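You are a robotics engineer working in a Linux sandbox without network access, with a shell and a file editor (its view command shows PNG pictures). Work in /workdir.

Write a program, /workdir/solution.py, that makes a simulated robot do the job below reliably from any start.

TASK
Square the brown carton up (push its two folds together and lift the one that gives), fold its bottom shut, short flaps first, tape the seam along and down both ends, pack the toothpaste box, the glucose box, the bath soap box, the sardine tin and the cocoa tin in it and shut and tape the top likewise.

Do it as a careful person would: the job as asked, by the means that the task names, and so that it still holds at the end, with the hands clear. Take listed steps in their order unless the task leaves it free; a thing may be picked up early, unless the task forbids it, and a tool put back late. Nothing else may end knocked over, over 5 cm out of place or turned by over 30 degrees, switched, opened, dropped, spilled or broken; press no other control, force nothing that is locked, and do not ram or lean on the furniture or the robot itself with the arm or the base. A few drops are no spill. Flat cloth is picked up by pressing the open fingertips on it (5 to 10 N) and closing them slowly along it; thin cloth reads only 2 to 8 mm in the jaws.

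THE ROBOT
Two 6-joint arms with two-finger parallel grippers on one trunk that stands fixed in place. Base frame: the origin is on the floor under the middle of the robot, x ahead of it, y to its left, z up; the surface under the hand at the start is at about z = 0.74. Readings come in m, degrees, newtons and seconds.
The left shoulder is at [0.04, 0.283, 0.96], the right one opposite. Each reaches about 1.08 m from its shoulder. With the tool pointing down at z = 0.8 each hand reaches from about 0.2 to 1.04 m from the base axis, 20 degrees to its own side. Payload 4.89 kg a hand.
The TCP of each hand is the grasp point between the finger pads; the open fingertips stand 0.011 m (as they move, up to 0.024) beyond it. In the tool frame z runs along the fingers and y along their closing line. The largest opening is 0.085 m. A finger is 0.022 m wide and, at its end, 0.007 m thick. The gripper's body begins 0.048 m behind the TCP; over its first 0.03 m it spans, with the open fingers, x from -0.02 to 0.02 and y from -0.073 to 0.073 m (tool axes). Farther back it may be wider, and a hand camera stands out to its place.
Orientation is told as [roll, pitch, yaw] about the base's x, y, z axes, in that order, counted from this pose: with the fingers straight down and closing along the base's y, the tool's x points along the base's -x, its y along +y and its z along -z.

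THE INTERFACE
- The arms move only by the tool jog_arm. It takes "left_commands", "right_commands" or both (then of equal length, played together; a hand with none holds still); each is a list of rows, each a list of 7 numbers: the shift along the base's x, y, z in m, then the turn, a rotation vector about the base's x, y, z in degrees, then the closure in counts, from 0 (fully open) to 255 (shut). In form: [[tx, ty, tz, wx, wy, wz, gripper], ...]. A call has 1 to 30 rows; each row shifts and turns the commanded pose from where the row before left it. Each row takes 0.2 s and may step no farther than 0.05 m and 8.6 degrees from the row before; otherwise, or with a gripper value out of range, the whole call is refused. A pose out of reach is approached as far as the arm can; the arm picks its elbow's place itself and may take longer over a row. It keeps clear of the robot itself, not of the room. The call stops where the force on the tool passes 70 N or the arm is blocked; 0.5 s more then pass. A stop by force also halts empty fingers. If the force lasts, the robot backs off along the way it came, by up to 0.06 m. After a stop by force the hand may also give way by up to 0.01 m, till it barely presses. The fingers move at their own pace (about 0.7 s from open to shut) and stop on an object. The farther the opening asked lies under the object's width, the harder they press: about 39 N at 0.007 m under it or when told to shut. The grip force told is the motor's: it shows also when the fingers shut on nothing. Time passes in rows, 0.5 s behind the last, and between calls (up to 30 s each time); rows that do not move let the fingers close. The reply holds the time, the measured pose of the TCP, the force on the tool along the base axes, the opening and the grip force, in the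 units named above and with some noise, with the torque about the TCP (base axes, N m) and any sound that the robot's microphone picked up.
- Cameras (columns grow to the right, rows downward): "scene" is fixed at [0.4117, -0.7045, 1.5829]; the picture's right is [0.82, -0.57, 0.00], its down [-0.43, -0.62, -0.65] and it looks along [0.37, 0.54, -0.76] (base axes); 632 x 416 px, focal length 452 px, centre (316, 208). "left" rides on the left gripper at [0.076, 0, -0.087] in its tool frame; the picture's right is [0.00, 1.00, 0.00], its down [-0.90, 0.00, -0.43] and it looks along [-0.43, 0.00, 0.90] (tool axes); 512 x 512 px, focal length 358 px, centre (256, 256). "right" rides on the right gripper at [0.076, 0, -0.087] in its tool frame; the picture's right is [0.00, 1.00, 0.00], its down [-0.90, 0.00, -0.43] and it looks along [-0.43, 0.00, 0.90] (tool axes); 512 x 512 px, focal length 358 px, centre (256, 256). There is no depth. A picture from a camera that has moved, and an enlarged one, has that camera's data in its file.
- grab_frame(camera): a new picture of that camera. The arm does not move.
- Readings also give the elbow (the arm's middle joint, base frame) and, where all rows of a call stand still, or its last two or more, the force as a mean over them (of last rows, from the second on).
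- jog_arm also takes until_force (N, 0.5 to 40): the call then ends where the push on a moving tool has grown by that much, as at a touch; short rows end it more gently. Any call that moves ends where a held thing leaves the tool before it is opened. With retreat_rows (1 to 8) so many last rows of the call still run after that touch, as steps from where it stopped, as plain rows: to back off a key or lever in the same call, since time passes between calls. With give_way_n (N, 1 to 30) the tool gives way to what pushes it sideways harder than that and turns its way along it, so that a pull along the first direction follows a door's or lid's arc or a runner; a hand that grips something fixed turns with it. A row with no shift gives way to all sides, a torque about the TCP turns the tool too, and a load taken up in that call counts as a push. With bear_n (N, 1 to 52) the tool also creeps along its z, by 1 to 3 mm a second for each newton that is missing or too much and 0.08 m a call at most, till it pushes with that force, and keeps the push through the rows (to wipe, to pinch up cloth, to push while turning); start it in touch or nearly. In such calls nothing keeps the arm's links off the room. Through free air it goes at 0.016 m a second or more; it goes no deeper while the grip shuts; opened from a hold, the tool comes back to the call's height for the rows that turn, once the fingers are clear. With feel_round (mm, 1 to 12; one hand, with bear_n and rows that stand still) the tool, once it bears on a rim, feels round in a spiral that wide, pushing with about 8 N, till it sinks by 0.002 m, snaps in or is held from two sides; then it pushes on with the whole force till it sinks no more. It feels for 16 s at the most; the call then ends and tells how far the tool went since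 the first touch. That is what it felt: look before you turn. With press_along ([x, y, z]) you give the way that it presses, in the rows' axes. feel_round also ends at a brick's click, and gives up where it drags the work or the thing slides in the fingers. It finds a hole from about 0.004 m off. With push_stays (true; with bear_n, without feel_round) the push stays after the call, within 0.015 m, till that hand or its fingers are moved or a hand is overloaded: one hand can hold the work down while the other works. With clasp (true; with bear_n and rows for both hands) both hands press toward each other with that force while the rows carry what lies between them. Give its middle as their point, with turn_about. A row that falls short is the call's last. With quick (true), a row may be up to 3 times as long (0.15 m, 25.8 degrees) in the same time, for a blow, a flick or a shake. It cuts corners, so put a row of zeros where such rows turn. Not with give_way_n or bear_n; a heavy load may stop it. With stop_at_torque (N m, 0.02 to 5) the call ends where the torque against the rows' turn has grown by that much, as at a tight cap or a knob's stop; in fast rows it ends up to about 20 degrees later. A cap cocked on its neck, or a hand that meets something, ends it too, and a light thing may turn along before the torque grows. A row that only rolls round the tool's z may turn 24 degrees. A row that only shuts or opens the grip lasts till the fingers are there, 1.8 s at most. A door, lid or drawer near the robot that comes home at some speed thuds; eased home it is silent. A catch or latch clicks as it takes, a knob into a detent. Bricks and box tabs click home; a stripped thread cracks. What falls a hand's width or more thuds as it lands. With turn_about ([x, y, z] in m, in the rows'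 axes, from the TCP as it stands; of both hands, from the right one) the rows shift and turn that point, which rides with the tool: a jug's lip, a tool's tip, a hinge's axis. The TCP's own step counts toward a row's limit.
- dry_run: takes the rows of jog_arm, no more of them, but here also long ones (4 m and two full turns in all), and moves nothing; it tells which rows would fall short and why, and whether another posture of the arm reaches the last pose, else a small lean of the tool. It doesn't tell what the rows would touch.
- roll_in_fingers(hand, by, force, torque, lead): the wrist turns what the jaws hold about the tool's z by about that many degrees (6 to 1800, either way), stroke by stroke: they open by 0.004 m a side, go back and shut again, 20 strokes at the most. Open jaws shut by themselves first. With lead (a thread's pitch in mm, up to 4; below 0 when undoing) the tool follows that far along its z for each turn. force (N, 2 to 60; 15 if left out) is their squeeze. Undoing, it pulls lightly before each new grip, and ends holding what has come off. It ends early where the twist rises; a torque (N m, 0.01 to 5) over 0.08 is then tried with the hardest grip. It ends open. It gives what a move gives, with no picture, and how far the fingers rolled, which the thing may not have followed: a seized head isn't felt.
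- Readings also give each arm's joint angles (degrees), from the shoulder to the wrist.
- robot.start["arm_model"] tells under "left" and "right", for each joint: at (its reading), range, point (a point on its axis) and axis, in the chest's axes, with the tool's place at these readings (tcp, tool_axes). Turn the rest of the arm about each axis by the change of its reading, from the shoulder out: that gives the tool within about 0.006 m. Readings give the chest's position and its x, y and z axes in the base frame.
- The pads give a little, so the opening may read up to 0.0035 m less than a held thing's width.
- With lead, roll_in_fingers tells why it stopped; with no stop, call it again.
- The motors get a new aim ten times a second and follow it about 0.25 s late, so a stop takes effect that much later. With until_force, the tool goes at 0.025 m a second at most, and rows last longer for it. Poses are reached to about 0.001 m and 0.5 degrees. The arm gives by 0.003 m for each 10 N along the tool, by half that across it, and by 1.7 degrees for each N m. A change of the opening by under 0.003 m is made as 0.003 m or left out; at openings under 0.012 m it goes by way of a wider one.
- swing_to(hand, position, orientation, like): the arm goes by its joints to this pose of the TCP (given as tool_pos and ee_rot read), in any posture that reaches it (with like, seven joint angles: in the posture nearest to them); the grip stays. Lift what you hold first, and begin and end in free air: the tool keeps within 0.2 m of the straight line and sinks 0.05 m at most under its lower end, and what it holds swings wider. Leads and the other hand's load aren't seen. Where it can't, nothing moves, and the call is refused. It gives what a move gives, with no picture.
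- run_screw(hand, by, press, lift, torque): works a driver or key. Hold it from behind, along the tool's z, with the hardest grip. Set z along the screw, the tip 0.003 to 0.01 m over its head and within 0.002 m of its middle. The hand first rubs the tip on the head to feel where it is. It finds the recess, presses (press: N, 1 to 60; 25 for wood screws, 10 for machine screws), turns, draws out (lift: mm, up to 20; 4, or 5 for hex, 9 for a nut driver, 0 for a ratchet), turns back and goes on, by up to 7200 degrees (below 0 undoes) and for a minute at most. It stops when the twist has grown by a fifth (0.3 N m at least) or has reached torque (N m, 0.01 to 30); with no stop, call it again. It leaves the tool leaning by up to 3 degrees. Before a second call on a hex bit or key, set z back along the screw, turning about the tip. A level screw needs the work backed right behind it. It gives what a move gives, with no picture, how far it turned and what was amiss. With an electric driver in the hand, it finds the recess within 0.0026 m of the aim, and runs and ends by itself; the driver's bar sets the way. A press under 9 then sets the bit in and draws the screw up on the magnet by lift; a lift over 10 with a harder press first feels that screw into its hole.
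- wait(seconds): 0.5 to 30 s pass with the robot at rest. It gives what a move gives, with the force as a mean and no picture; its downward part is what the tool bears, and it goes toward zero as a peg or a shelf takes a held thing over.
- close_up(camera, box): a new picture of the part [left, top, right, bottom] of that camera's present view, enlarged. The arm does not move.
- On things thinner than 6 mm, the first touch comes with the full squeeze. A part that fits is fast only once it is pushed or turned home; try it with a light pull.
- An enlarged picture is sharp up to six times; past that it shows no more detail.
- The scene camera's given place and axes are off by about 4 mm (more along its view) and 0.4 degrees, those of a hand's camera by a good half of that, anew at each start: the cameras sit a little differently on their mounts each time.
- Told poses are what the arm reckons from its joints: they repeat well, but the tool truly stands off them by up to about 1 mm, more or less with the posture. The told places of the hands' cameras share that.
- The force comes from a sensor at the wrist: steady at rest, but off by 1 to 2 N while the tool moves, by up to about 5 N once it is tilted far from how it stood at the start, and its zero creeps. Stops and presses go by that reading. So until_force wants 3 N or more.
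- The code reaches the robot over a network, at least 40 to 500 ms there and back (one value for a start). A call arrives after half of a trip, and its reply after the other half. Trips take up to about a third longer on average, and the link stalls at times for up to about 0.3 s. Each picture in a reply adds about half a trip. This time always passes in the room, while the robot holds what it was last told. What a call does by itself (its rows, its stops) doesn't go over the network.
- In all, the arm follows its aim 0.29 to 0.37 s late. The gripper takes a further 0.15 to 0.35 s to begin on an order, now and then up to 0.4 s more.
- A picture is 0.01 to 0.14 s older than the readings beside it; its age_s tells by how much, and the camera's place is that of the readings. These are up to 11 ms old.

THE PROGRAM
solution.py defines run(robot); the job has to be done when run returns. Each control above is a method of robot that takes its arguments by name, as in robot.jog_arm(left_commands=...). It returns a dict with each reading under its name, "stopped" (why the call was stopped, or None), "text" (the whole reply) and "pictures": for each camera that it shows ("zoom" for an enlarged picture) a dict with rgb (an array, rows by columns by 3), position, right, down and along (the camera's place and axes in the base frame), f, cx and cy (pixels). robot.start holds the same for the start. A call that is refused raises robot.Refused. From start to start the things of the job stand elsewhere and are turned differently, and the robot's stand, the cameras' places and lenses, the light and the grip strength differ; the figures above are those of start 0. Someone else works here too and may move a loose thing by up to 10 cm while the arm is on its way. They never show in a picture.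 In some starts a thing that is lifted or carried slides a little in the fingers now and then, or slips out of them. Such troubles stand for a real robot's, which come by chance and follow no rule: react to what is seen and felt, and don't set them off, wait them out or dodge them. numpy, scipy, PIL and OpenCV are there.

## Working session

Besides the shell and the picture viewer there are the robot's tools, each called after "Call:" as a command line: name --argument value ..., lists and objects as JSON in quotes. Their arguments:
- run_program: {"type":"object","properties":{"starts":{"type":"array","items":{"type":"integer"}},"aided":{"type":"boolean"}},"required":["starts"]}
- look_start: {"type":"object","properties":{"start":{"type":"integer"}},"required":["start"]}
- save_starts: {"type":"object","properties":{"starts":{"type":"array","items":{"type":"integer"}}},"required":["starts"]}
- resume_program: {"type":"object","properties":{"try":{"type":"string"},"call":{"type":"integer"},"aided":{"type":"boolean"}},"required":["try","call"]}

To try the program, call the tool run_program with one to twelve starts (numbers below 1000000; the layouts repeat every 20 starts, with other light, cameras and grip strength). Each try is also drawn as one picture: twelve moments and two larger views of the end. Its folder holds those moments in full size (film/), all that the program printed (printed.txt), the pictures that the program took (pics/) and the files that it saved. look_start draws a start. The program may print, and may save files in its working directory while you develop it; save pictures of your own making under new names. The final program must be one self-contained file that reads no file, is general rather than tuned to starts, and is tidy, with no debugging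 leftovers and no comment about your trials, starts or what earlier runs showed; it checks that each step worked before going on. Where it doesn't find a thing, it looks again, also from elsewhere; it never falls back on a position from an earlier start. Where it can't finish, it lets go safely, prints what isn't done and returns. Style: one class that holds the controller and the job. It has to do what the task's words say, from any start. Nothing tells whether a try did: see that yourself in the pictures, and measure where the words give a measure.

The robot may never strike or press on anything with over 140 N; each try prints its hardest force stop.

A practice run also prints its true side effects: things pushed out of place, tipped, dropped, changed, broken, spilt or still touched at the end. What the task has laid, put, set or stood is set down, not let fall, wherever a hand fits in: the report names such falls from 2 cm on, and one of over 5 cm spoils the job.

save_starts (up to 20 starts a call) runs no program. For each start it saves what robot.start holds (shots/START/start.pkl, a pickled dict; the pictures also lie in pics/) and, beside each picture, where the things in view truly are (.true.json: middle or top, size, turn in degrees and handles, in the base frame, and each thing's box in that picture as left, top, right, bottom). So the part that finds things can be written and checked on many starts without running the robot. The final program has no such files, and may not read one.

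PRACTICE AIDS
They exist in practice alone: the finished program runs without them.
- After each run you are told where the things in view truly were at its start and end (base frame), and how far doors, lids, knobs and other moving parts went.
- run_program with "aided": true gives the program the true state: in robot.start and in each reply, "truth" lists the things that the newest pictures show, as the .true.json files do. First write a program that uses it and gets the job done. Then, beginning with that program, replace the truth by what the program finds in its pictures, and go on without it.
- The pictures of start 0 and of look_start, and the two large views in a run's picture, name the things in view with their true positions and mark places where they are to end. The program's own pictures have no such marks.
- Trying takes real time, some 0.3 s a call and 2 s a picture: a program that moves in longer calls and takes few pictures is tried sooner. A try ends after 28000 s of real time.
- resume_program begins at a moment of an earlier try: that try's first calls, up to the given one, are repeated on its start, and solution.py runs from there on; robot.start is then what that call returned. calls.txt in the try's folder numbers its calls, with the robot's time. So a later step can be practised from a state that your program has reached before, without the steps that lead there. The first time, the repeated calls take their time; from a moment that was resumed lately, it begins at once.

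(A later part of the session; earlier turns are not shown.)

```bash
cd /workdir && cat src/e_carton.py src/f_tape.py
```

```text
    # ---------------------------------------------------------------- squaring and turning the carton

    def axes(self):
        return turn(Z, self.carton[2])

    def at(self, u, v, height):
        return on_table(self.carton, [u, v, height])

    def side_rotation(self, hand, lean, pitch=0.0):
        """The tool at an end of the carton, closing along u and leaning outward, its camera outside."""
        side = SIDE[hand]
        return self.axes() @ turn(Y, pitch) @ turn(X, -side * lean) @ down(-90 * side)

    def slide_flat(self, goal):
        """Draws the flat carton to a place with a fingertip of each hand on it."""
        def tips(place, height):
            return {hand: touching(turn(Z, place[2] - 25 * side) @ turn(Y, -22) @ down(0), SHUT,
                                   on_table(place, [0, 0.13 * side, height]), Z, gap=0) for hand, side in SIDE.items()}

        start = self.carton.copy()
        self.travel(tips(start, 0.05), height=0.9)
        self.move({hand: [pose] for hand, pose in tips(start, 0.017).items()}, step=0.02)
        gone = self.press({hand: -Z for hand in SIDE}, 6.0, 0.02)
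        count = int(apart(start, goal) / 0.015) + 2
        path = [tips(place, 0.017) for place in np.linspace(start, goal, count)[1:]]
        self.move({hand: [shifted(poses[hand], -gone[hand] * Z) for poses in path] for hand in SIDE})
        self.fly({hand: [pose] for hand, pose in tips(goal, 0.06).items()})
        self.carton = np.array(goal, float)

    def square_up(self):
        """Pushes the two folds together, lifts the right one and carries it over, so that the walls stay up."""
        opening, radius = 0.038, 0.17
        u, v = self.axes().T[:2]
        upright = {hand: self.side_rotation(hand, 0) for hand in SIDE}
        beside = {hand: (self.at(0, side * (FLAT_V + 0.019), 0.0245), upright[hand], opening) for hand, side in SIDE.items()}
        self.travel({hand: shifted(pose, 0.05 * Z) for hand, pose in beside.items()}, height=0.9)
        if self.move({hand: [pose] for hand, pose in beside.items()}, guard=6):
            raise RuntimeError("a hand met something beside the folds")
        if not self.move({"right": [shifted(beside["right"], 0.04 * v)]}, step=0.005, guard=6):
            raise RuntimeError("the folds are not between the hands")
        touch = self.aim["right"]
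        rest = self.force("right")
        corner = np.array([-0.011, 0, 0.023])
        left_fold = self.aim["left"][0] + upright["left"] @ corner
        right_fold = touch[0] + upright["right"] @ corner

        def left_pose(angle):
            lean = np.interp(angle, [50, 110], [0, 35])
            rotation = self.side_rotation("left", lean)
            point = left_fold - np.interp(angle, [20, 90], [0, 0.085]) * v + 0.022 * np.sin(np.radians(lean)) * Z
            return point - rotation @ corner, rotation, opening

        def right_pose(angle):
            rotation = self.side_rotation("right", -np.interp(angle, [65, 110], [0, 45]))
            along = np.interp(angle, [10, 14, 18, 26], [0.012, 0.0085, 0.005, 0]) - np.interp(angle, [20, 90], [0, 0.085])
            point = (right_fold + (along + radius * (1 - np.cos(np.radians(angle)))) * v
                     + radius * np.sin(np.radians(angle)) * Z)
            return point - rotation @ (corner - (0.007 + min(0.010, 0.0003 * angle)) * Z), rotation, opening

        def swing(*angles):
            self.move({"left": [left_pose(a) for a in angles], "right": [right_pose(a) for a in angles]})

        self.move({"right": [shifted(touch, 0.006 * v), shifted(touch, 0.006 * v + 0.015 * Z)]})
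        for squeeze in (0.024, 0.031):
            self.move({"right": [shifted(touch, squeeze * v + 0.015 * Z)] * 2}, step=0.004)
            swing(10, 14, 18, 22, 26, 30)
            if (rest - self.force("right")) @ v < 16:
                break
            swing(26, 22, 18, 14, 10)
        else:
            raise RuntimeError("the folds do not give")
        self.stage = "lying"
        swing(35, 40, 50, 60, 70, 80, 90, 100, 110)
        off = self.aim["left"]
        self.fly({"left": [shifted(off, 0.03 * (v + Z)), shifted(off, 0.12 * v + 0.12 * Z)]})
        self.move({"right": [right_pose(a) for a in (115, 120)]})
        rest = self.force("right")
        for angle in range(123, 150, 2):
            self.move({"right": [right_pose(angle)]})
            if np.linalg.norm(self.force("right") - rest) > 5:
                break
        self.reading.update(self.robot.wait(seconds=3))
        self.move({"right": [right_pose(a) for a in range(angle - 5, 75, -8)]})
        self.fly({"right": [shifted(self.aim["right"], -0.05 * v + 0.03 * Z)]})

    def tip_over(self, stage):
        """Clasps the carton by its end walls, tips it a quarter turn away from the robot and sets it down."""
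        def clasp(place, height, pitch, half_gap):
            self.carton = np.array(place, float)
            poses = {}
            for hand, side in SIDE.items():
                rotation = self.side_rotation(hand, 30, pitch)
                poses[hand] = self.at(0, side * half_gap, height) - rotation @ [-0.011, 0, 0.011], rotation, OPEN
            return poses

        def follow(*states, **pace):
            path = [clasp(*state) for state in states]
            self.move({hand: [poses[hand] for poses in path] for hand in SIDE}, **pace)

        start, goal = self.carton.copy(), self.work_place
        low, landing = (WALL_MIDDLE[name.split()[0]] for name in (self.stage, stage))
        high = 0.115 if stage == "top open" else 0.17
        near = clasp(start, low, -45, 0.15)
        self.fly({hand: [shifted(pose, 0.05 * Z + 0.02 * SIDE[hand] * self.axes()[:, 1]), pose] for hand, pose in near.items()})
        rest = {hand: self.force(hand) for hand in SIDE}
        follow((start, low, -45, 0.132), step=0.02)
        for half_gap in np.arange(0.121, 0.110, -0.002):
            follow((start, low, -45, half_gap), step=0.006)
            squeeze = sum(side * (self.force(hand) - rest[hand]) @ self.axes()[:, 1] for hand, side in SIDE.items()) / 2
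            if squeeze > 11:
                break
        else:
            follow((start, low, -45, 0.15))
            raise RuntimeError("the carton is not between the hands")
        count = int(apart(start, goal) / 0.025) + 2
        follow((start, high, -45, half_gap), *[(place, high, -45, half_gap) for place in np.linspace(start, goal, count)[1:]],
               *[(goal, high, pitch, half_gap) for pitch in np.linspace(-39, 45, 15)],
               (goal, landing + 0.008, 45, half_gap), step=0.025)
        follow((goal, landing - 0.008, 45, half_gap), step=0.003, guard=4)
        self.move({hand: [shifted(self.aim[hand], 0.012 * side * self.axes()[:, 1])] for hand, side in SIDE.items()}, step=0.006)
        follow((goal, landing + 0.02, 45, 0.15), (goal, landing + 0.07, 25, 0.18))

    # ---------------------------------------------------------------- folding the flaps

    def on_flap(self, outward, angle, radius, along):
        """A point on the flap whose wall faces outward (carton axes), and the normal there."""
        outward = np.asarray(outward, float)
        short = abs(outward[1]) > 0
        sine, cosine = np.sin(np.radians(angle)), np.cos(np.radians(angle))
        point = (outward * (HALF_V if short else HALF_U) + (self.hinge - 0.004 * short) * Z
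                 + radius * (cosine * Z - sine * outward) + along * (X if short else Y))
        return on_table(self.carton, point), self.axes() @ (cosine * outward + sine * Z)

    def short_flap_pose(self, hand, angle, gap=0.002):
        return touching(self.side_rotation(hand, 42), 0.05, *self.on_flap(SIDE[hand] * Y, angle, 0.044, 0), gap=gap)

    def holder_pose(self, angle):
        """The right hand spread along the seam: one finger on the right flap, the other over the left flap."""
        return touching(self.axes() @ turn(Y, 12) @ down(0), OPEN, *self.on_flap(-Y, angle, 0.076, -0.036), finger=-1)

    def pinch_pose(self, hand, angle, opening):
        """The left hand at the left end of the far flap, or the right hand at the right end of the near one."""
        side = SIDE[hand]
        return self.on_flap(side * X, angle, 0.068, side * 0.113)[0], self.side_rotation(hand, 58, -side * angle), opening

    def straddle_pose(self, angle, gap=0.002):
        """The left hand at the left end of the seam, with a fingertip for each long flap."""
        point, normal = self.on_flap(X, angle, 0.066, 0.1)
        if angle < 70:
            return touching(self.side_rotation("left", 42), 0.044, point, normal, finger=1, gap=gap)
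        across = HALF_U - 0.066 * np.sin(np.radians(angle))
        return touching(self.side_rotation("left", 42), 2 * across - 0.007, point - across * self.axes()[:, 0], Z, gap=gap)

    def pinch_flap(self, hand):
        self.set_opening(hand, SHUT)
        if hand not in self.creased and not 0.0015 < self.width(hand) < 0.008:
            raise RuntimeError("a long flap is not in the fingers")
        self.creased.add(hand)

    def fold_three_flaps(self):
        """Folds both short flaps, then the far long flap over them; the left hand keeps hold of that one."""
        v = self.axes()[:, 1]
        self.fly({hand: [self.short_flap_pose(hand, 0, 0.03)] for hand in SIDE})
        self.move({hand: [self.short_flap_pose(hand, a) for a in (0, 10, 20, 32, 45, 58, 71, 84, 97)] for hand in SIDE})
        self.move({"right": [self.short_flap_pose("right", 75), self.short_flap_pose("right", 50),
                             shifted(self.short_flap_pose("right", 50), 0.08 * Z - 0.02 * v),
                             shifted(self.holder_pose(50), 0.07 * Z), self.holder_pose(45)]})
        self.move({"right": [self.holder_pose(a) for a in (56, 68, 79, 90)]})

        ready = self.pinch_pose("left", 0, 0.04)
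        self.move({"left": [shifted(self.aim["left"], 0.06 * v + 0.04 * Z), backed(ready, 0.06), ready]})
        self.pinch_flap("left")
        self.move({"left": [self.pinch_pose("left", a, SHUT) for a in range(0, 57, 7)]})
        self.move({"right": [shifted(self.holder_pose(90), 0.03 * Z)]}, step=0.015)
        self.move({"left": [self.pinch_pose("left", a, SHUT) for a in (61, 55, 48, 42, 36)]})
        self.move({"right": [shifted(self.holder_pose(90), 0.125 * Z)]})

    def fold_flaps(self):
        """Folds all four flaps, or those that have sprung back, and leaves the left hand holding them down."""
        first_time = not self.creased
        if first_time:
            self.fold_three_flaps()
        angle = SPRUNG_BACK if "right" in self.creased else 0.0
        ready = self.pinch_pose("right", angle, 0.04)
        self.move({"right": [shifted(backed(ready, 0.08), 0.02 * Z), ready]})
        self.pinch_flap("right")
        self.move({"right": [self.pinch_pose("right", a, SHUT) for a in np.linspace(angle, 68, 11)]})

        loose, ready = self.pinch_pose("left", 34, 0.03), self.straddle_pose(22, 0.008)
        if first_time:
            self.move({"left": [loose]})
        self.move({"left": [backed(loose, 0.06), shifted(ready, 0.07 * self.axes()[:, 1]), ready]})
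        self.move({"left": [self.straddle_pose(a) for a in (30, 40, 50, 60, 68)]})
        loose = self.pinch_pose("right", 64, 0.02)
        self.move({"right": [loose]})
        self.fly({"right": [backed(loose, 0.04), (self.at(-0.03, -0.19, self.hinge + 0.11), self.side_rotation("right", 30), OPEN)]})
        self.move({"left": [self.straddle_pose(a) for a in (76, 83, 90)]})
        self.move({"left": [self.straddle_pose(90, -0.007)]}, step=0.004)

    # ---------------------------------------------------------------- taping

    def gun_pose(self, rotation, gun_point, point, opening=SHUT):
        """The right hand's pose that puts a point of the tape gun, so turned, at that point."""
        tool = rotation @ turn(Y, -self.sag) @ GUN_TO_TOOL
        return backed((point + rotation @ (GUN_GRIP - gun_point), tool, opening), PAD_MIDDLE)

    def held_gun(self):
        """The origin and rotation of the tape gun in the right hand."""
        position, tool = self.measured("right")
        rotation = tool @ GUN_TO_TOOL.T @ turn(Y, self.sag)
        return position + PAD_MIDDLE * tool[:, 2] - rotation @ GUN_GRIP, rotation

    def lying_gun_pose(self, place, lift=0.0, opening=SHUT, pitch=0.0):
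        """The gun over a place, its nose lifted so high and its handle raised by the pitch."""
        return self.gun_pose(turn(Z, place[2]) @ turn(Y, pitch), GUN_NOSE, on_table(place, GUN_NOSE + lift * Z), opening)

    def roller_pose(self, along, height, handle):
        """The roller on the seam's plane, so high over the hinges; the handle points that many degrees up from +v."""
        rotation = self.axes() @ turn(Y, -90) @ turn(Z, 270 - handle)
        return self.gun_pose(rotation, GUN_ROLLER, self.at(0, along, self.hinge + height))

    def approach_gun(self):
        """Brings the right hand over the tape gun and finds it from there."""
        self.sag = 0.0
        for _ in range(4):
            place = self.places[GUN]
            self.travel({"right": self.lying_gun_pose(place, 0.12, 0.06)}, height=1.02)
            try:
                self.find_thing(GUN, "right")
            except RuntimeError:
                self.seek(GUN, "right")
            else:
                if apart(place, self.places[GUN], 360) < 0.03:
                    return
        raise RuntimeError("the tape gun does not stay where it is seen")

    def take_gun(self):
        self.approach_gun()
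        place = self.places[GUN]
        self.fly({"right": [self.lying_gun_pose(place, 0.04, 0.06)]})
        if self.move({"right": [self.lying_gun_pose(place, 0, 0.06)]}, guard=8):
            raise RuntimeError("the fingers met something at the tape gun")
        self.set_opening("right", SHUT)
        self.hub_at_grasp = self.hub_offset()
        if abs(self.width("right") - HANDLE_WIDTH) > 0.005 or np.linalg.norm(self.hub_at_grasp) > 0.012:
            self.set_opening("right", 0.06)
            raise RuntimeError("the tape gun is not properly in the fingers")
        self.taken["right"] = GUN
        self.gun_home = place if self.gun_home is None else self.gun_home
        pitches = np.linspace(0, 1, 9)[1:] ** 1.5 * HANGING
        self.move({"right": [self.lying_gun_pose(place, pitch / HANGING * 0.015, pitch=pitch) for pitch in pitches]})
        self.check_gun()

    def check_gun(self):
        """Allows for the angle by which the gun has turned between the pads; it may not have slid far."""
        slid, swing = self.hub_offset() - self.hub_at_grasp, np.cross(Y, GUN_HUB - GUN_GRIP)
        angle = slid @ swing / (swing @ swing)
        self.sag += np.degrees(np.clip(angle, -0.4, 0.4))
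        if abs(self.sag) > 9 or np.linalg.norm(slid - angle * swing) > 0.005:
            raise RuntimeError("the tape gun has slid in the fingers")

    def gun_turning_place(self):
        return self.at(-0.03, -0.40, 0.33)

    def ready_gun(self):
        """Takes the tape gun and brings it upright, with its roller off the right end wall."""
        self.take_gun()
        start, ready = self.aim["right"], self.roller_pose(-HALF_V - 0.04, -TAPE_DOWN, 142)
        above = self.gun_turning_place()
        self.move({"right": [shifted(start, 0.02 * Z), shifted(start, 0.06 * Z), (above, start[1], SHUT),
                             (above, ready[1], SHUT), ready]})
        self.check_gun()

    def return_gun(self):
        """Lays the tape gun down where it was taken."""
        start, above, home = self.aim["right"], self.gun_turning_place(), self.gun_home
        hanging = self.lying_gun_pose(home, 0.075, pitch=HANGING)
        origin, gun = self.held_gun()
        way = [shifted(start, 0.06 * Z), (above, hanging[1], SHUT), hanging]
        if gun[2, 2] < 0.6:
            below = TABLE + self.hinge + 0.05 - (origin + gun @ GUN_ROLLER)[2]
            way[:1] = [shifted(start, Z * max(0.0, below)), self.roller_pose(-HALF_V - 0.04, 0.05, 100),
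                       (above, self.roller_pose(0, 0, 142)[1], SHUT)]
        elif np.linalg.norm((origin + gun @ GUN_NOSE - on_table(home, GUN_NOSE))[:2]) < 0.05:
            way = []
        self.move({"right": way + [self.lying_gun_pose(home, 0.02, pitch=pitch) for pitch in np.linspace(HANGING, 0, 6)]})
        self.places[GUN] = home
        self.move({"right": [self.lying_gun_pose(home, -0.008)]}, guard=6)
        self.set_opening("right", 0.06)
        self.fly({"right": [self.lying_gun_pose(home, 0.12, 0.06)]})

    def see_gun_home(self):
        """Makes sure that the tape gun lies where it was found."""
        for _ in range(4):
            self.approach_gun()
            if apart(self.places[GUN], self.gun_home, 360) < 0.03:
                self.gun_home = None
                return
            if self.succeeds(self.take_gun, hands=["right"]):
                self.succeeds(self.return_gun, hands=["right"])
        raise RuntimeError("the tape gun is not back in its place")

    def roll(self, path, inward, force, rest, depth):
        """Rolls through (along, height, handle) steps and holds the push; gives the depth that this takes."""
        for state in path:
            self.move({"right": [shifted(self.roller_pose(*state), depth * inward)]}, step=0.012)
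            push = (rest - self.force("right")) @ inward
            depth += float(np.clip((force - push) / STIFFNESS, -0.002, 0.002))
        return depth

    def corner_hold(self):
        """The left hand leaves the seam and pins the carton down by its far left corner."""
        u, v = self.axes().T[:2]
        rotation = self.axes() @ turn(Y, 27) @ turn(X, -20) @ down(-135)
        hold = touching(rotation, SHUT, self.at(0.066, 0.07, self.hinge + CARD / 2), Z, gap=0.003)
        off = shifted(self.aim["left"], 0.03 * (v + Z), 0.05)
        self.fly({"left": [shifted(off, -0.02 * (v + Z), self.aim["left"][2]), off, shifted(off, 0.03 * (u + v)),
                           shifted(off, 0.05 * (u + v), SHUT), shifted(hold, 0.04 * Z + 0.05 * v + 0.02 * u), hold]})
        self.press({"left": -Z}, 20.0, 0.025)

    def tape_seam(self):
        """Runs the gun up the right end, along the seam and down the left end, and cuts the tape."""
        u, v = self.axes().T[:2]
        top = CARD / 2 + ROLLER_RADIUS
        wall = HALF_V + top

        def round_edge(side, gap, handles):
            """Poses that carry the roller round the top edge of an end wall, from that wall up to the top."""
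            return [self.roller_pose(side * (wall - ROLLER_RADIUS + (ROLLER_RADIUS + gap) * np.cos(angle)),
                                     CARD / 2 + ROLLER_RADIUS * np.sin(angle), handle)
                    for angle, handle in zip(np.linspace(0, np.pi / 2, len(handles)), handles)]

        self.press({"left": -Z}, 16.0, 0.02, {"left": np.zeros(3)})
        self.move({"right": [self.roller_pose(-wall - 0.008, -TAPE_DOWN, 142)]}, step=0.015)
        rest = self.force("right")
        depth = self.press({"right": v}, 7.5, 0.03)["right"] - 0.008
        depth = self.roll([(-wall, height, 142) for height in np.linspace(-TAPE_DOWN, -0.004, 5)[1:]], v, 7.0, rest, depth)
        self.carton = self.carton + [*(depth - 0.003) * v[:2], 0]
        self.move({"right": round_edge(-1, 0.0, np.linspace(142, 65, 7))}, step=0.02, sweep=6)

        rest = self.force("right")
        self.move({"right": [self.roller_pose(-HALF_V + 0.009, top, 65)]})
        depth = self.press({"right": -Z}, 9.0, 0.02, {"right": rest})["right"]
        depth = self.roll([(along, top, 65) for along in np.linspace(-HALF_V, -0.015, 5)[1:]], -Z, 9.0, rest, depth)
        self.corner_hold()
        self.roll([(along, top, 65) for along in np.linspace(-0.015, HALF_V, 6)[1:]], -Z, 9.0, rest, depth)

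        self.move({"right": round_edge(1, 0.003, np.linspace(20, 65, 5))[::-1]}, step=0.02, sweep=6)
        rest = self.force("right")
        depth, lowest = -0.002, -TAPE_DOWN - 0.003
        for state in np.linspace((wall, -0.017, 20), (wall, lowest, 32), 5):
            self.move({"right": [shifted(self.roller_pose(*state), -depth * v)]}, step=0.012)
            depth += self.press({"right": -v}, 6.0, 0.025, {"right": rest})["right"]

        along, self.sounds = wall - depth + 0.003, ""
        self.move({"right": [self.roller_pose(along, lowest, handle) for handle in (32, 41, 50)]}, sweep=5)
        self.move({"right": [self.roller_pose(along + 0.05, lowest, 62)]}, step=0.008)
        if "snap" not in self.sounds:
            self.move({"right": [self.roller_pose(along + 0.09, lowest + 0.02, 75)]}, step=0.008)
        self.fly({"left": [shifted(self.aim["left"], 0.05 * Z + 0.03 * u), shifted(self.aim["left"], 0.14 * Z + 0.08 * u + 0.3 * v)]})
```

```bash
cd /workdir && cat src/g_goods.py src/h_job.py src/z_run.py; cat dev.py mk.sh x_full.py sm.sh lg.sh res.py
```

```text
    # ---------------------------------------------------------------- goods

    def size(self, name):
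        return size_of(name, self.on_side[name])

    def is_round(self, name):
        return name == ROUND and not self.on_side[name]

    def outline(self, name, place=None):
        return on_table(self.places[name] if place is None else place, footprint(name, self.on_side[name]))[:, :2]

    def others(self, name):
        """Points of everything low on the table but that thing."""
        return np.vstack([self.fixed] + [self.outline(other) for other in self.places if other != name])

    def carton_zone(self, margin=0.0):
        half_u, half_v = (FLAT_U, FLAT_V) if self.stage == "flat" else (HALF_U, HALF_V)
        return self.carton, half_u + margin, half_v + margin

    def walls(self):
        return on_table(self.carton, rectangle(*self.carton_zone()[1:]))[:, :2]

    def grasp_pose(self, name, place, heading, lift=0.0, spare=0.0):
        """The left hand's pose on a good at that place, open by so much more than its width."""
        lean, ahead, height = (15, 0.0, 0.04) if name == ROUND else (0, HAND_U - GOODS[name][1], 0.026)
        point = on_table((place[0], place[1], heading), [ahead, 0, height + lift])
        return point, turn(Z, heading) @ turn(Y, -lean) @ down(0), self.size(name)[1] + spare if spare else SHUT

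    def hand_fits(self, name, place, heading, margin=0.008):
        """Whether the left hand reaches a good at that place with its body clear of all that is tall."""
        tall = self.fixed if self.stage == "flat" else np.vstack([self.fixed, self.walls()])
        point, rotation, _ = self.grasp_pose(name, place, heading)
        hand = (point[0], point[1], heading)
        return (reach("left", point - 0.242 * rotation[:, 2]) < 0.883 - margin and room(tall, hand, 0.054, 0.072) > margin
                and room(tall, hand, 0.08, 0.04, -0.07 if name == ROUND else -0.025) > margin)

    def choose_grasp(self, name, place, margin=0.008):
        """The heading and spare opening with which the left hand gets at a good, or None."""
        low = np.vstack([self.others(name), self.walls()])
        wanted = WORK_YAW - 90 * (name == ROUND)
        headings = np.arange(-150, 31, 15) if self.is_round(name) else wrap(place[2] + np.array([0, 180]))
        for spare in (0.022, 0.012):
            for heading in sorted(headings, key=lambda h: abs(h - wanted)):
                hand = (*self.grasp_pose(name, place, heading)[0][:2], heading)
                if (-170 < heading < 120 and self.hand_fits(name, place, heading, margin)
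                        and room(low, hand, 0.012, (self.size(name)[1] + spare) / 2 + 0.011) > margin):
                    return heading, spare
        return None

    def spots(self, name):
        """Places on the table within the left hand's reach for a good as it is turned, the nearest first."""
        place = self.places[name]
        grid = [np.array([x, y, place[2]]) for x in np.arange(self.near_edge + 0.06, 0.9, 0.02)
                for y in np.arange(-0.2, self.left_edge - 0.05, 0.02) if 0.33 < reach("left", (x, y)) < 0.84]
        return sorted(grid, key=lambda spot: apart(spot, place))

    def free_place(self, name, keep_out, straight):
        """The nearest place on the table where a good is out of the way and can be taken again, or None."""
        place, others = self.places[name], cKDTree(self.others(name))

        def clearances(spot):
            return np.array([others.query(self.outline(name, spot))[0].min(), room(spot[None], *self.carton_zone())])

        least = np.minimum(clearances(place) - 0.002, [0.004, 0.0 if self.stage == "flat" else 0.075])
        for goal in self.spots(name):
            points = self.outline(name, goal)
            if (points[:, 0].min() > self.near_edge + 0.015 and points[:, 1].max() < self.left_edge - 0.015
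                    and all(room(points, *zone) > 0.008 for zone in keep_out + [self.carton_zone(0.03)])
                    and others.query(np.vstack([points, goal[:2]]))[0].min() > (0.012 if straight else 0.03)
                    and self.choose_grasp(name, goal, 0.014)
                    and (not straight or all((clearances(spot) > least).all() for spot in np.linspace(place, goal, 12)))):
                return goal
        return None

    def lifting_place(self, name, heading):
        """Where a good is lifted to the carton's rim: over bare table, well inside its edges and in easy reach."""
        place, others = self.places[name], cKDTree(self.others(name))

        def cost(spot):
            inside = min(spot[0] - self.near_edge, self.left_edge - spot[1])
            clear = min(others.query(self.outline(name, spot))[0].min(), room(self.outline(name, spot), *self.carton_zone(0.06)))
            return (apart(spot, place) + 3 * max(0.0, 0.2 - inside) + 5 * max(0.0, 0.04 - clear)
                    + 10 * max(0.0, reach("left", spot) - 0.8))

        return next((spot for spot in sorted([place] + self.spots(name), key=cost)
                     if all(self.hand_fits(name, between, heading) for between in np.linspace(place, spot, 8))), place)

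    def approach_good(self, name):
        """Brings the left hand over a good and finds it from there; gives the grasp, or None if there is none."""
        for _ in range(4):
            place = self.places[name]
            grasp = self.choose_grasp(name, place)
            self.travel({"left": self.grasp_pose(name, place, grasp[0], 0.12, 0.03) if grasp else
                         backed(self.fingertip_pose(name, place, 0), 0.13, OPEN)}, height=0.9 if self.stage == "flat" else 1.02)
            self.find_thing(name, "left")
            if np.hypot(*(place - self.places[name])[:2]) < 0.02:
                again = self.choose_grasp(name, self.places[name])
                if not again or grasp and abs(again[0] - grasp[0]) < 40:
                    return again
        raise RuntimeError(f"the {name} does not stay where it is seen")

    def take_good(self, name, heading, spare):
        place = self.places[name]
        self.fly({"left": [self.grasp_pose(name, place, heading, self.size(name)[2], spare)]})
        if self.move({"left": [self.grasp_pose(name, place, heading, 0, spare)]}, guard=5):
            raise RuntimeError(f"the fingers met something at the {name}")
        self.set_opening("left", SHUT)
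        fitting = [on_side for on_side in (self.on_side[name], not self.on_side[name])
                   if abs(self.width("left") - size_of(name, on_side)[1]) < 0.0045]
        if not fitting:
            raise RuntimeError(f"the {name} is not properly in the fingers")
        self.on_side[name], self.taken["left"] = fitting[0], (name, heading)
        self.move({"left": [self.grasp_pose(name, place, heading, CARRY_HEIGHT)]}, step=0.02)

    def lower_good(self, name, place, heading, lowest, highest):
        """Lowers the held good till it rests and lets go; False, still holding it, if it lands too high or nowhere."""
        height = np.inf
        for _ in range(4):
            touched = self.move({"left": [self.grasp_pose(name, place, heading, lowest - 0.008)]}, guard=4)
            before, height = height, self.measured("left")[0][2] - self.grasp_pose(name, place, heading)[0][2]
            if not touched or height < lowest + 0.008 or before - height < 0.003:
                break
        if height > highest or not touched and height < lowest - 0.004:
            return False
        self.aim["left"] = (*self.measured("left"), SHUT)
        self.set_opening("left", self.size(name)[1] + 0.008)
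        return True

    def put_back(self):
        """Sets the held good down where it was taken."""
        name, heading = self.taken["left"]
        over = self.grasp_pose(name, self.places[name], heading, CARRY_HEIGHT)
        self.travel({"left": over}, height=over[0][2] + (0 if self.stage == "flat" else OVER_RIM - CARRY_HEIGHT))
        self.lower_good(name, self.places[name], heading, 0.0, CARRY_HEIGHT)

    def fingertip_pose(self, name, place, gap):
        """The left hand leaning toward its shoulder, with its shut fingertips over a good."""
        away = place[:2] - ARM_BASE["left"]
        rotation = turn(Z, np.degrees(np.arctan2(away[1], away[0]))) @ turn(Y, -35) @ down(0)
        return touching(rotation, SHUT, on_table(place, [0, 0, self.size(name)[2]]), Z, gap=gap)

    def move_good(self, name, keep_out, grasp):
        """Puts a good somewhere free: in the fingers if they get at it, else drawn along under a fingertip."""
        place, goal = self.places[name], self.free_place(name, keep_out if grasp else [], straight=not grasp)
        if goal is None:
            raise RuntimeError(f"there is no free place for the {name}")
        if grasp:
            self.take_good(name, *grasp)
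            self.move({"left": [self.grasp_pose(name, goal, grasp[0], lift) for lift in (CARRY_HEIGHT, 0.035)]}, step=0.035)
            if not self.lower_good(name, goal, grasp[0], 0.0, 0.022):
                raise RuntimeError(f"the {name} does not come to rest on the table")
        else:
            behind = place - 0.008 * (goal - place) / np.hypot(*(goal - place)[:2])
            self.fly({"left": [self.fingertip_pose(name, behind, gap) for gap in (0.04, 0.004)]}, step=0.03)
            self.press({"left": -Z}, 4.0, 0.025)
            self.move({"left": [shifted(self.aim["left"], [*(goal - place)[:2], 0])]}, step=0.012)
        self.places[name] = goal
        self.fly({"left": [shifted(self.aim["left"], 0.05 * Z), shifted(backed(self.aim["left"], 0.07), 0.05 * Z)]})

    def put_in(self, name):
        """Takes a good from the table and sets it down in the first of its places where the flaps will shut over it."""
        for _ in range(3):
            grasp = self.approach_good(name)
            if grasp:
                break
            self.move_good(name, [], None)
        else:
            raise RuntimeError(f"the hand does not get at the {name}")
        spot = self.lifting_place(name, grasp[0])
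        self.take_good(name, *grasp)
        self.move({"left": [self.grasp_pose(name, spot, grasp[0], lift) for lift in (CARRY_HEIGHT, OVER_RIM)]}, step=0.035)
        before = self.carton
        self.watch_carton("top open", 0.3, 0.3)
        self.carton = before if apart(before, self.carton) < 0.008 else self.carton
        heading = self.carton[2] - 90 * (name == ROUND)
        for v in GOODS[name][2]:
            place = self.at(GOODS[name][1], v, 0)
            self.fly({"left": [self.grasp_pose(name, place, heading, OVER_RIM)]})
            done = self.lower_good(name, place, heading, FLOOR, CEILING - self.size(name)[2])
            if done:
                del self.places[name]
            self.fly({"left": [self.grasp_pose(name, place, heading, OVER_RIM, 0.008 * done)]}, step=0.03)
            if done:
                return
        raise RuntimeError(f"the {name} does not go into the carton")

    # ---------------------------------------------------------------- making room

    def choose_work_place(self):
        """Where the carton is to stand: in reach of both hands, clear of the gun and with few goods in the way."""
        gun, nearest = self.outline(GUN), max(self.near_edge + 0.135, 0.56)

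        def cost(place):
            lacks = (reach("left", place) - 0.82, 0.02 - room(gun, place, 0.16, 0.19), 0.02 - room(self.fixed, place, 0.14, 0.13))
            crowd = sum(room(self.outline(name), place, 0.16, 0.19) < 0 for name in GOODS)
            return 100 * sum(max(0.0, lack) for lack in lacks) + crowd + 20 * abs(place[0] - 0.575) + 2 * abs(place[1] + 0.25)

        return min((np.array([nearest + ahead, y, WORK_YAW]) for ahead in (0, 0.005, 0.01, 0.015)
                    for y in np.arange(-0.3, -0.05, 0.01)), key=cost)

    @staticmethod
    def squaring_zones(start, goal, margin):
        """Rectangles that the flat carton sweeps on its way to a place, and that the fingers need there."""
        swept = [(place, FLAT_U + 0.004, FLAT_V + 0.004) for place in np.linspace(start, goal, 4)[1:]]
        return swept + [(goal, FLAT_U + 0.004, FLAT_V + 0.014), (goal, 0.052 + margin, FLAT_V + 0.038 + margin)]

    def choose_squaring_place(self, in_the_way, margin):
        """Where to square the carton up; it stays where it lies if it can."""
        start, gun = self.carton, self.outline(GUN)
        goods = [self.outline(name) for name in GOODS if name not in in_the_way]
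        kept = np.vstack([gun, self.fixed])

        def cost(place):
            zones = self.squaring_zones(start, place, margin)
            corners = on_table(place, [[-0.06, -FLAT_V, 0], [-0.06, FLAT_V, 0]])
            lacks = (self.near_edge + 0.02 - corners[:, 0].min(), 0.5 - place[0],
                     reach("left", on_table(place, [0, FLAT_V - 0.03, 0])) - 0.85,
                     reach("right", on_table(place, [0, -FLAT_V, 0])) - 0.82,
                     0.04 - room(self.fixed, place, FLAT_U, HALF_V), 0.015 - room(kept, *zones[-1]),
                     *(-room(kept, *zone) for zone in zones))
            crowd = sum(any(room(points, *zone) < 0 for zone in zones) for points in goods)
            return 100 * sum(max(0.0, lack) for lack in lacks) + crowd + 0.5 * (apart(place, start) > 0) + 3 * apart(place, start)

        steps = np.arange(-8, 9) * 0.02
        return min((np.array([start[0] + dx, start[1] + dy, yaw]) for yaw in (start[2], start[2] / 2, 0.0)
                    for dx in steps for dy in steps), key=cost)

    def make_room(self, margin):
        """Moves the goods that are in the carton's way, then the flat carton to where the hands have room."""
        self.work_place = self.choose_work_place()
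        zones = [(self.work_place, 0.16, 0.19)]

        def in_the_way():
            return [name for name in GOODS if any(room(self.outline(name), *zone) < 0 for zone in zones)]

        def confirm_carton():
            expected = self.carton
            self.find_carton("flat")
            if apart(expected, self.carton) > 0.03:
                raise RuntimeError("the carton is not where it should be")

        goal = self.choose_squaring_place(in_the_way(), margin)
        zones += self.squaring_zones(self.carton, goal, margin)
        for _ in range(2 * len(GOODS)):
            if not in_the_way():
                break
            name = max(in_the_way(), key=lambda n: (bool(self.choose_grasp(n, self.places[n])), self.places[n][1]))
            self.move_good(name, zones, self.approach_good(name))
        if apart(self.carton, goal) > 0.004:
            confirm_carton()
            self.slide_flat(goal)
        confirm_carton()

    # ---------------------------------------------------------------- the job

    def let_go(self, hands):
        """Sets down what these hands hold, loosens their fingers and draws them back and up."""
        for _ in range(3):
            self.move({hand: [self.aim[hand]] * 3 for hand in hands})
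            self.taken = {hand: thing for hand, thing in self.taken.items() if self.width(hand) > 0.015}
            if not self.taken:
                break
            with contextlib.suppress(RuntimeError):
                (self.return_gun if "right" in self.taken else self.put_back)()
        else:
            raise RuntimeError("what is in the fingers cannot be set down")
        loose = {hand: shifted(self.aim[hand], 0, min(OPEN, self.width(hand) + 0.012)) for hand in hands}
        self.move({hand: [pose] for hand, pose in loose.items()})
        self.fly({hand: [backed(pose, 0.04), shifted(backed(pose, 0.04), Z * np.clip(1.0 - pose[0][2], 0.0, 0.2))]
                  for hand, pose in loose.items()}, step=0.03)

    def succeeds(self, step, *arguments, hands=tuple(SIDE)):
        """Runs a step; after a mishap the hands let go, so that it can be tried again."""
        try:
            step(*arguments)
        except RuntimeError as mishap:
            print(f"Mishap: {mishap}")
            self.let_go(hands)
            return False
        return True

    def square_carton(self):
        for attempt in range(6):
            lookouts = LOOKOUTS[:2] if attempt % 2 == 0 else LOOKOUTS
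            if self.succeeds(self.survey, lookouts) and self.succeeds(self.make_room, 0.004 * attempt):
                self.succeeds(self.square_up)
                self.find_carton("lying", "flat")
                if self.stage == "lying":
                    return
        raise RuntimeError("the carton is still flat")

    def turn_carton(self, *stages):
        """Tips the carton over to each of these stages in turn."""
        for stage in stages:
            before = self.stage
            for _ in range(3):
                self.succeeds(self.tip_over, stage)
                self.find_carton(stage, before)
                if self.stage == stage:
                    break
            else:
                raise RuntimeError("the carton does not turn over")

    def pack(self):
        """Packs the goods in their order; one that the others hem in, or that keeps failing, waits till later."""
        def trouble(name):
            hemmed_in = not self.choose_grasp(name, self.places[name]) and self.free_place(name, [], straight=True) is None
            return tried.count(name) // 3 + hemmed_in

        outside, tried = list(GOODS), []
        while len(tried) < 3 * len(GOODS):
            name = min(outside, key=trouble)
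            tried.append(name)
            if not self.succeeds(self.put_in, name, hands=["left"]) and name in self.places:
                self.seek(name, "left")
            outside = [name for name in GOODS if name in self.places]
            if not outside:
                return
        raise RuntimeError(f"still outside are the {', the '.join(outside)}")

    def fold_and_tape(self, end):
        self.fold_flaps()
        self.watch_carton(end + " shut", 0.18, self.hinge + 0.11)
        if not any(self.succeeds(self.ready_gun, hands=["right"]) for _ in range(4)):
            raise RuntimeError("the tape gun does not stay in the fingers")
        self.tape_seam()
        self.return_gun()

    def seal(self, end):
        self.hinge, self.creased = HINGE[end], set()
        if end == "top":
            self.find_carton("top open")
        for _ in range(3):
            self.succeeds(self.fold_and_tape, end)
            if self.gun_home is not None:
                self.see_gun_home()
            views = self.find_carton(end + " shut", end + " open")
            if self.stage == end + " shut" and self.taped(views):
                return
        raise RuntimeError(f"the {end} shows no tape along its seam and down both ends")

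    def run(self):
        steps = [("square the carton up", self.square_carton),
                 ("turn its bottom up", self.turn_carton, "bottom open"),
                 ("shut and tape the bottom", self.seal, "bottom"),
                 ("stand it upright", self.turn_carton, "lying taped", "top open"),
                 ("pack the goods", self.pack),
                 ("shut and tape the top", self.seal, "top")]
        try:
            while steps:
                _, step, *arguments = steps[0]
                step(*arguments)
                steps.pop(0)
            print("The carton is packed and taped.")
        except (RuntimeError, self.robot.Refused) as reason:
            print(f"Giving up: {reason}. Not done: {', '.join(step[0] for step in steps)}.")
            with contextlib.suppress(RuntimeError, self.robot.Refused):
                self.let_go(tuple(SIDE))
        with contextlib.suppress(RuntimeError, self.robot.Refused):
            self.park(*SIDE)
def run(robot):
    CartonPacker(robot).run()
import json, traceback, sys, pickle, base64, zlib
np.set_printoptions(precision=4, suppress=True, linewidth=200)
LOG = open('log.txt', 'w')
def log(*a):
    LOG.write(' '.join(map(str, a)) + '\n'); LOG.flush()
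def mm(v): return '(' + ','.join(f'{x*1000:.0f}' for x in v) + ')'
class Spy:
    def __init__(s, robot):
        s.robot = robot; s.start = robot.start; s.Refused = robot.Refused; s.T = {}; s.now = {}; s.n = 0; s.pics = []; s.take(robot.start); s.job = None
    def dump(s):
        with open('states.pkl', 'ab') as f: pickle.dump((s.n, {k: v for k, v in s.job.__dict__.items() if k not in ('robot', 'reading', 'fixed')}, s.T), f)
        if len(s.job.fixed): np.save('fixed.npy', s.job.fixed)
    def take(s, r):
        t = r.get('truth')
        if t:
            t = t['things'] if isinstance(t, dict) else t
            s.now = {x['name'].replace('brown carton ', ''): x for x in t}; s.T.update(s.now)
        return r
    def where(s):
        f = sys._getframe(2); names = []
        while f and len(names) < 6:
            if f.f_code.co_name not in ('move', 'fly', 'follow', '<dictcomp>', '<listcomp>', 'picture', 'set_opening', 'travel'): names.append(f'{f.f_code.co_name}:{f.f_lineno}')
            f = f.f_back
        return names[0]
    def state(s):
        o = []
        for n, t in sorted(s.now.items()):
            k = ''.join(w[0] for w in n.split())
            if 'now' in t and k not in ('bw', 'rw') and abs(t['now'] - (90 if k == 'lw' else 0)) > 1.5: o.append(f"{k}={t['now']:.0f}")
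            elif n == 'brown carton' and 'centre' in t: o.append(f"C{mm(t['centre'])}y{t['yaw']+90:.0f}t{t['tilt']}")
        return ' '.join(o)
    def jog_arm(s, **k):
        s.dump(); r = s.take(s.robot.jog_arm(**k)); s.n += 1
        o = f"{s.n} [{r['time_s']:.0f}] {s.where()}"
        for h in SIDE:
            if h + '_commands' in k or np.linalg.norm(r[h + '_wrist_force']) > 5:
                o += f" {h[0].upper()}{mm(r[h+'_tool_pos'])} F(" + ','.join(f'{x:.1f}' for x in r[h + '_wrist_force']) + f") w{r[h+'_grip_width']*1000:.0f}"
                if h == 'right' and abs(r['right_grip_width'] - .022) < .004: o += f" M{np.linalg.norm(r['right_ft_torque']):.2f} g{r['right_grip_force']:.0f}"
        if r['stopped']: o += ' STOP ' + r['stopped'][11:75]
        ex = [l for l in r['text'].split('\n') if not l.startswith(('stops so', 'left_', 'right_', 'time_s', 'chest', 'left j', 'right j', 'stopped'))]
        log(o, ('## ' + ' / '.join(ex)[:230]) if ex else '', s.state()); return r
    def grab_frame(s, camera):
        s.dump(); r = s.take(s.robot.grab_frame(camera=camera)); s.n += 1
        s.pics.append(dict(n=s.n, camera=camera, where=s.where(), truth=s.now, position=list(map(float, r['pictures'][camera]['position'])),
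                           carton=None if s.job.carton is None else list(map(float, s.job.carton)), hinge=s.job.hinge,
                           pose={h: [list(map(float, s.job.reading[h + '_tool_pos'])), list(map(float, s.job.reading[h + '_ee_rot'])), float(s.job.width(h))] for h in SIDE}))
        json.dump(s.pics, open('pics.json', 'w')); return r
    def __getattr__(s, name):
        def call(**k):
            s.dump(); s.n += 1; return s.take(getattr(s.robot, name)(**k))
        return call
NAMES = {'tape gun': 'red tape gun'}
def true_place(T, name):
    t = T[NAMES.get(name, name)]; return np.array([*t['centre'][:2], t['yaw']], float)
def true_carton(T, state):
    t = T['brown carton']; yaw = wrap(t['yaw'] + 90, 180); Q = turn(Z, yaw); c = np.array(t['centre'])
    if state == 'flat': c = c - .085 * Q[:, 1]
    elif state.startswith('lying'): c = c - .085 * np.cos(np.radians(T.get('left wall', {}).get('now', 90))) * Q[:, 1]
    else: c = c + .087 * Q[:, 0] * (1 if c[2] > .84 else -1)
    return np.array([c[0], c[1], yaw])
class Aided(CartonPacker):
    def see_carton(s, views, stages):
        q = super().see_carton(views, stages); e = ''
        try:
            tr = true_carton(s.robot.now, s.stage); e = mm([*((s.carton - tr)[:2] @ turn(Z, tr[2])[:2, :2]), wrap(s.carton[2] - tr[2], 180) / 1000])
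        except Exception: pass
        log('   carton', s.stage, s.carton, f'q{q:.2f}', e); return q
    def sighting(s, name, views, where, base=0.0):
        r = super().sighting(name, views, where, base); log('   thing', name, r[1], 'SIDE' if r[2] else '', f'q{r[0]:.2f}', err(s.robot.T, name, r[1]), where.__name__[:2]); return r
    def hub_offset(s):
        r = super().hub_offset(); log('   hub', np.round(r * 1000, 1), f'sag {s.sag:.1f}'); return r
    def taped(s, views):
        seam = np.array([(0, v, s.hinge) for v in np.linspace(-0.11, 0.11, 12)])
        log('   tape', np.max([tape_contrast(view, s.carton, seam) for view in views], axis=0).round(2), *[tape_contrast(view, s.carton, np.array([(0, side * HALF_V, s.hinge - z) for z in (0.012, 0.025, 0.038, .05)])).round(2) for view, side in zip(views, SIDE.values())])
        return super().taped(views)
    def let_go(s, hands):
        log('   MISHAP', repr(sys.exc_info()[1])[:150]); super().let_go(hands)
    def find_carton(s, *stages):
        r = super().find_carton(*stages); stages == ('top open',) and goods_state(s); return r
def err(T, n, p):
    if 'centre' not in T.get(NAMES.get(n, n), {}): return '?'
    t = true_place(T, n); return mm([p[0] - t[0], p[1] - t[1], 0 if 'cocoa' in n else wrap(p[2] - t[2], 360 if 'gun' in n else 180) / 1000])
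def goods_state(job):
    for n, t in job.robot.now.items():
        if n in GOODS and 'centre' in t: log('     ', n, mm((np.array(t['centre']) - job.at(0, 0, 0)) @ job.axes()), wrap(t['yaw'] - job.carton[2], 180), t['tilt'])
def begin(robot, cls, state=None):
    spy = Spy(robot); job = cls(spy); spy.job = job
    if state:
        spy.n, d, T = pickle.loads(zlib.decompress(base64.b64decode(state))); job.__dict__.update(d); spy.T = {**T, **spy.T}
    return job
def guarded(f):
    try: f()
    except Exception: log(traceback.format_exc()); print(traceback.format_exc()[-300:])
#!/bin/bash
# ./mk.sh [extra files]  -> solution.py ; without arguments the final program
cat src/[a-h]_*.py > main.py
if [ $# -eq 0 ]; then cat main.py src/z_run.py > solution.py; else cat main.py layouts.py dev.py "$@" > solution.py; fi
python3 -m py_compile solution.py && date
def run(robot):
    guarded(begin(robot, Aided).run)
#!/bin/bash
# sm.sh RUN : short summary of each start's log
for d in runs/$1_start*; do echo "== $d"; grep -E "MISHAP|Traceback|out of reach|leant|thud|would meet" $d/log.txt | cut -c1-200 | head -12
grep -E "  tape \[" $d/log.txt | python3 -c "
import sys,re
for l in sys.stdin:
    g=[list(map(float,x.split())) for x in re.findall(r'\[(.*?)\]',l)]; print('   tape',min(g[0]),g[1][2:],g[2][2:],end='')
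print()"
grep -E "^   hub" $d/log.txt | awk '{printf "%s ",$NF} END{print ""}'
grep -E "^      [a-z]" $d/log.txt | tail -5 | tr -s ' ' | tr '\n' ';' | cut -c1-330; echo; done
#!/bin/bash
# lg.sh RUN START from to
awk -v a=${3:-0} -v b=${4:-9999} '{ if ($1 ~ /^[0-9]+$/ && $2 ~ /^\[/) n=$1; if (n>=a && n<=b && $0 !~ /^  (File|  [a-z~^]|  +[~^])|^Traceback/) print }' runs/$1_start$2/log.txt | grep -v "^    [a-z ~^]" | cut -c1-${W:-210}
# res.py rundir call -> layouts.py holding the job's state after that call
import sys,pickle,base64,zlib,numpy as np,glob
D=glob.glob(f'runs/{sys.argv[1]}*')[0]; n=int(sys.argv[2]); f=open(D+'/states.pkl','rb')
while True:
    k,d,T=pickle.load(f)
    if k==n: break
d['fixed']=np.load(D+'/fixed.npy')
open('layouts.py','w').write('STATE = %r\n'%base64.b64encode(zlib.compress(pickle.dumps((k,d,T)))).decode())
print(D,k); print([l for l in open(D+'/calls.txt') if l.split()[0].rstrip(':.')==str(n)][:1])
```

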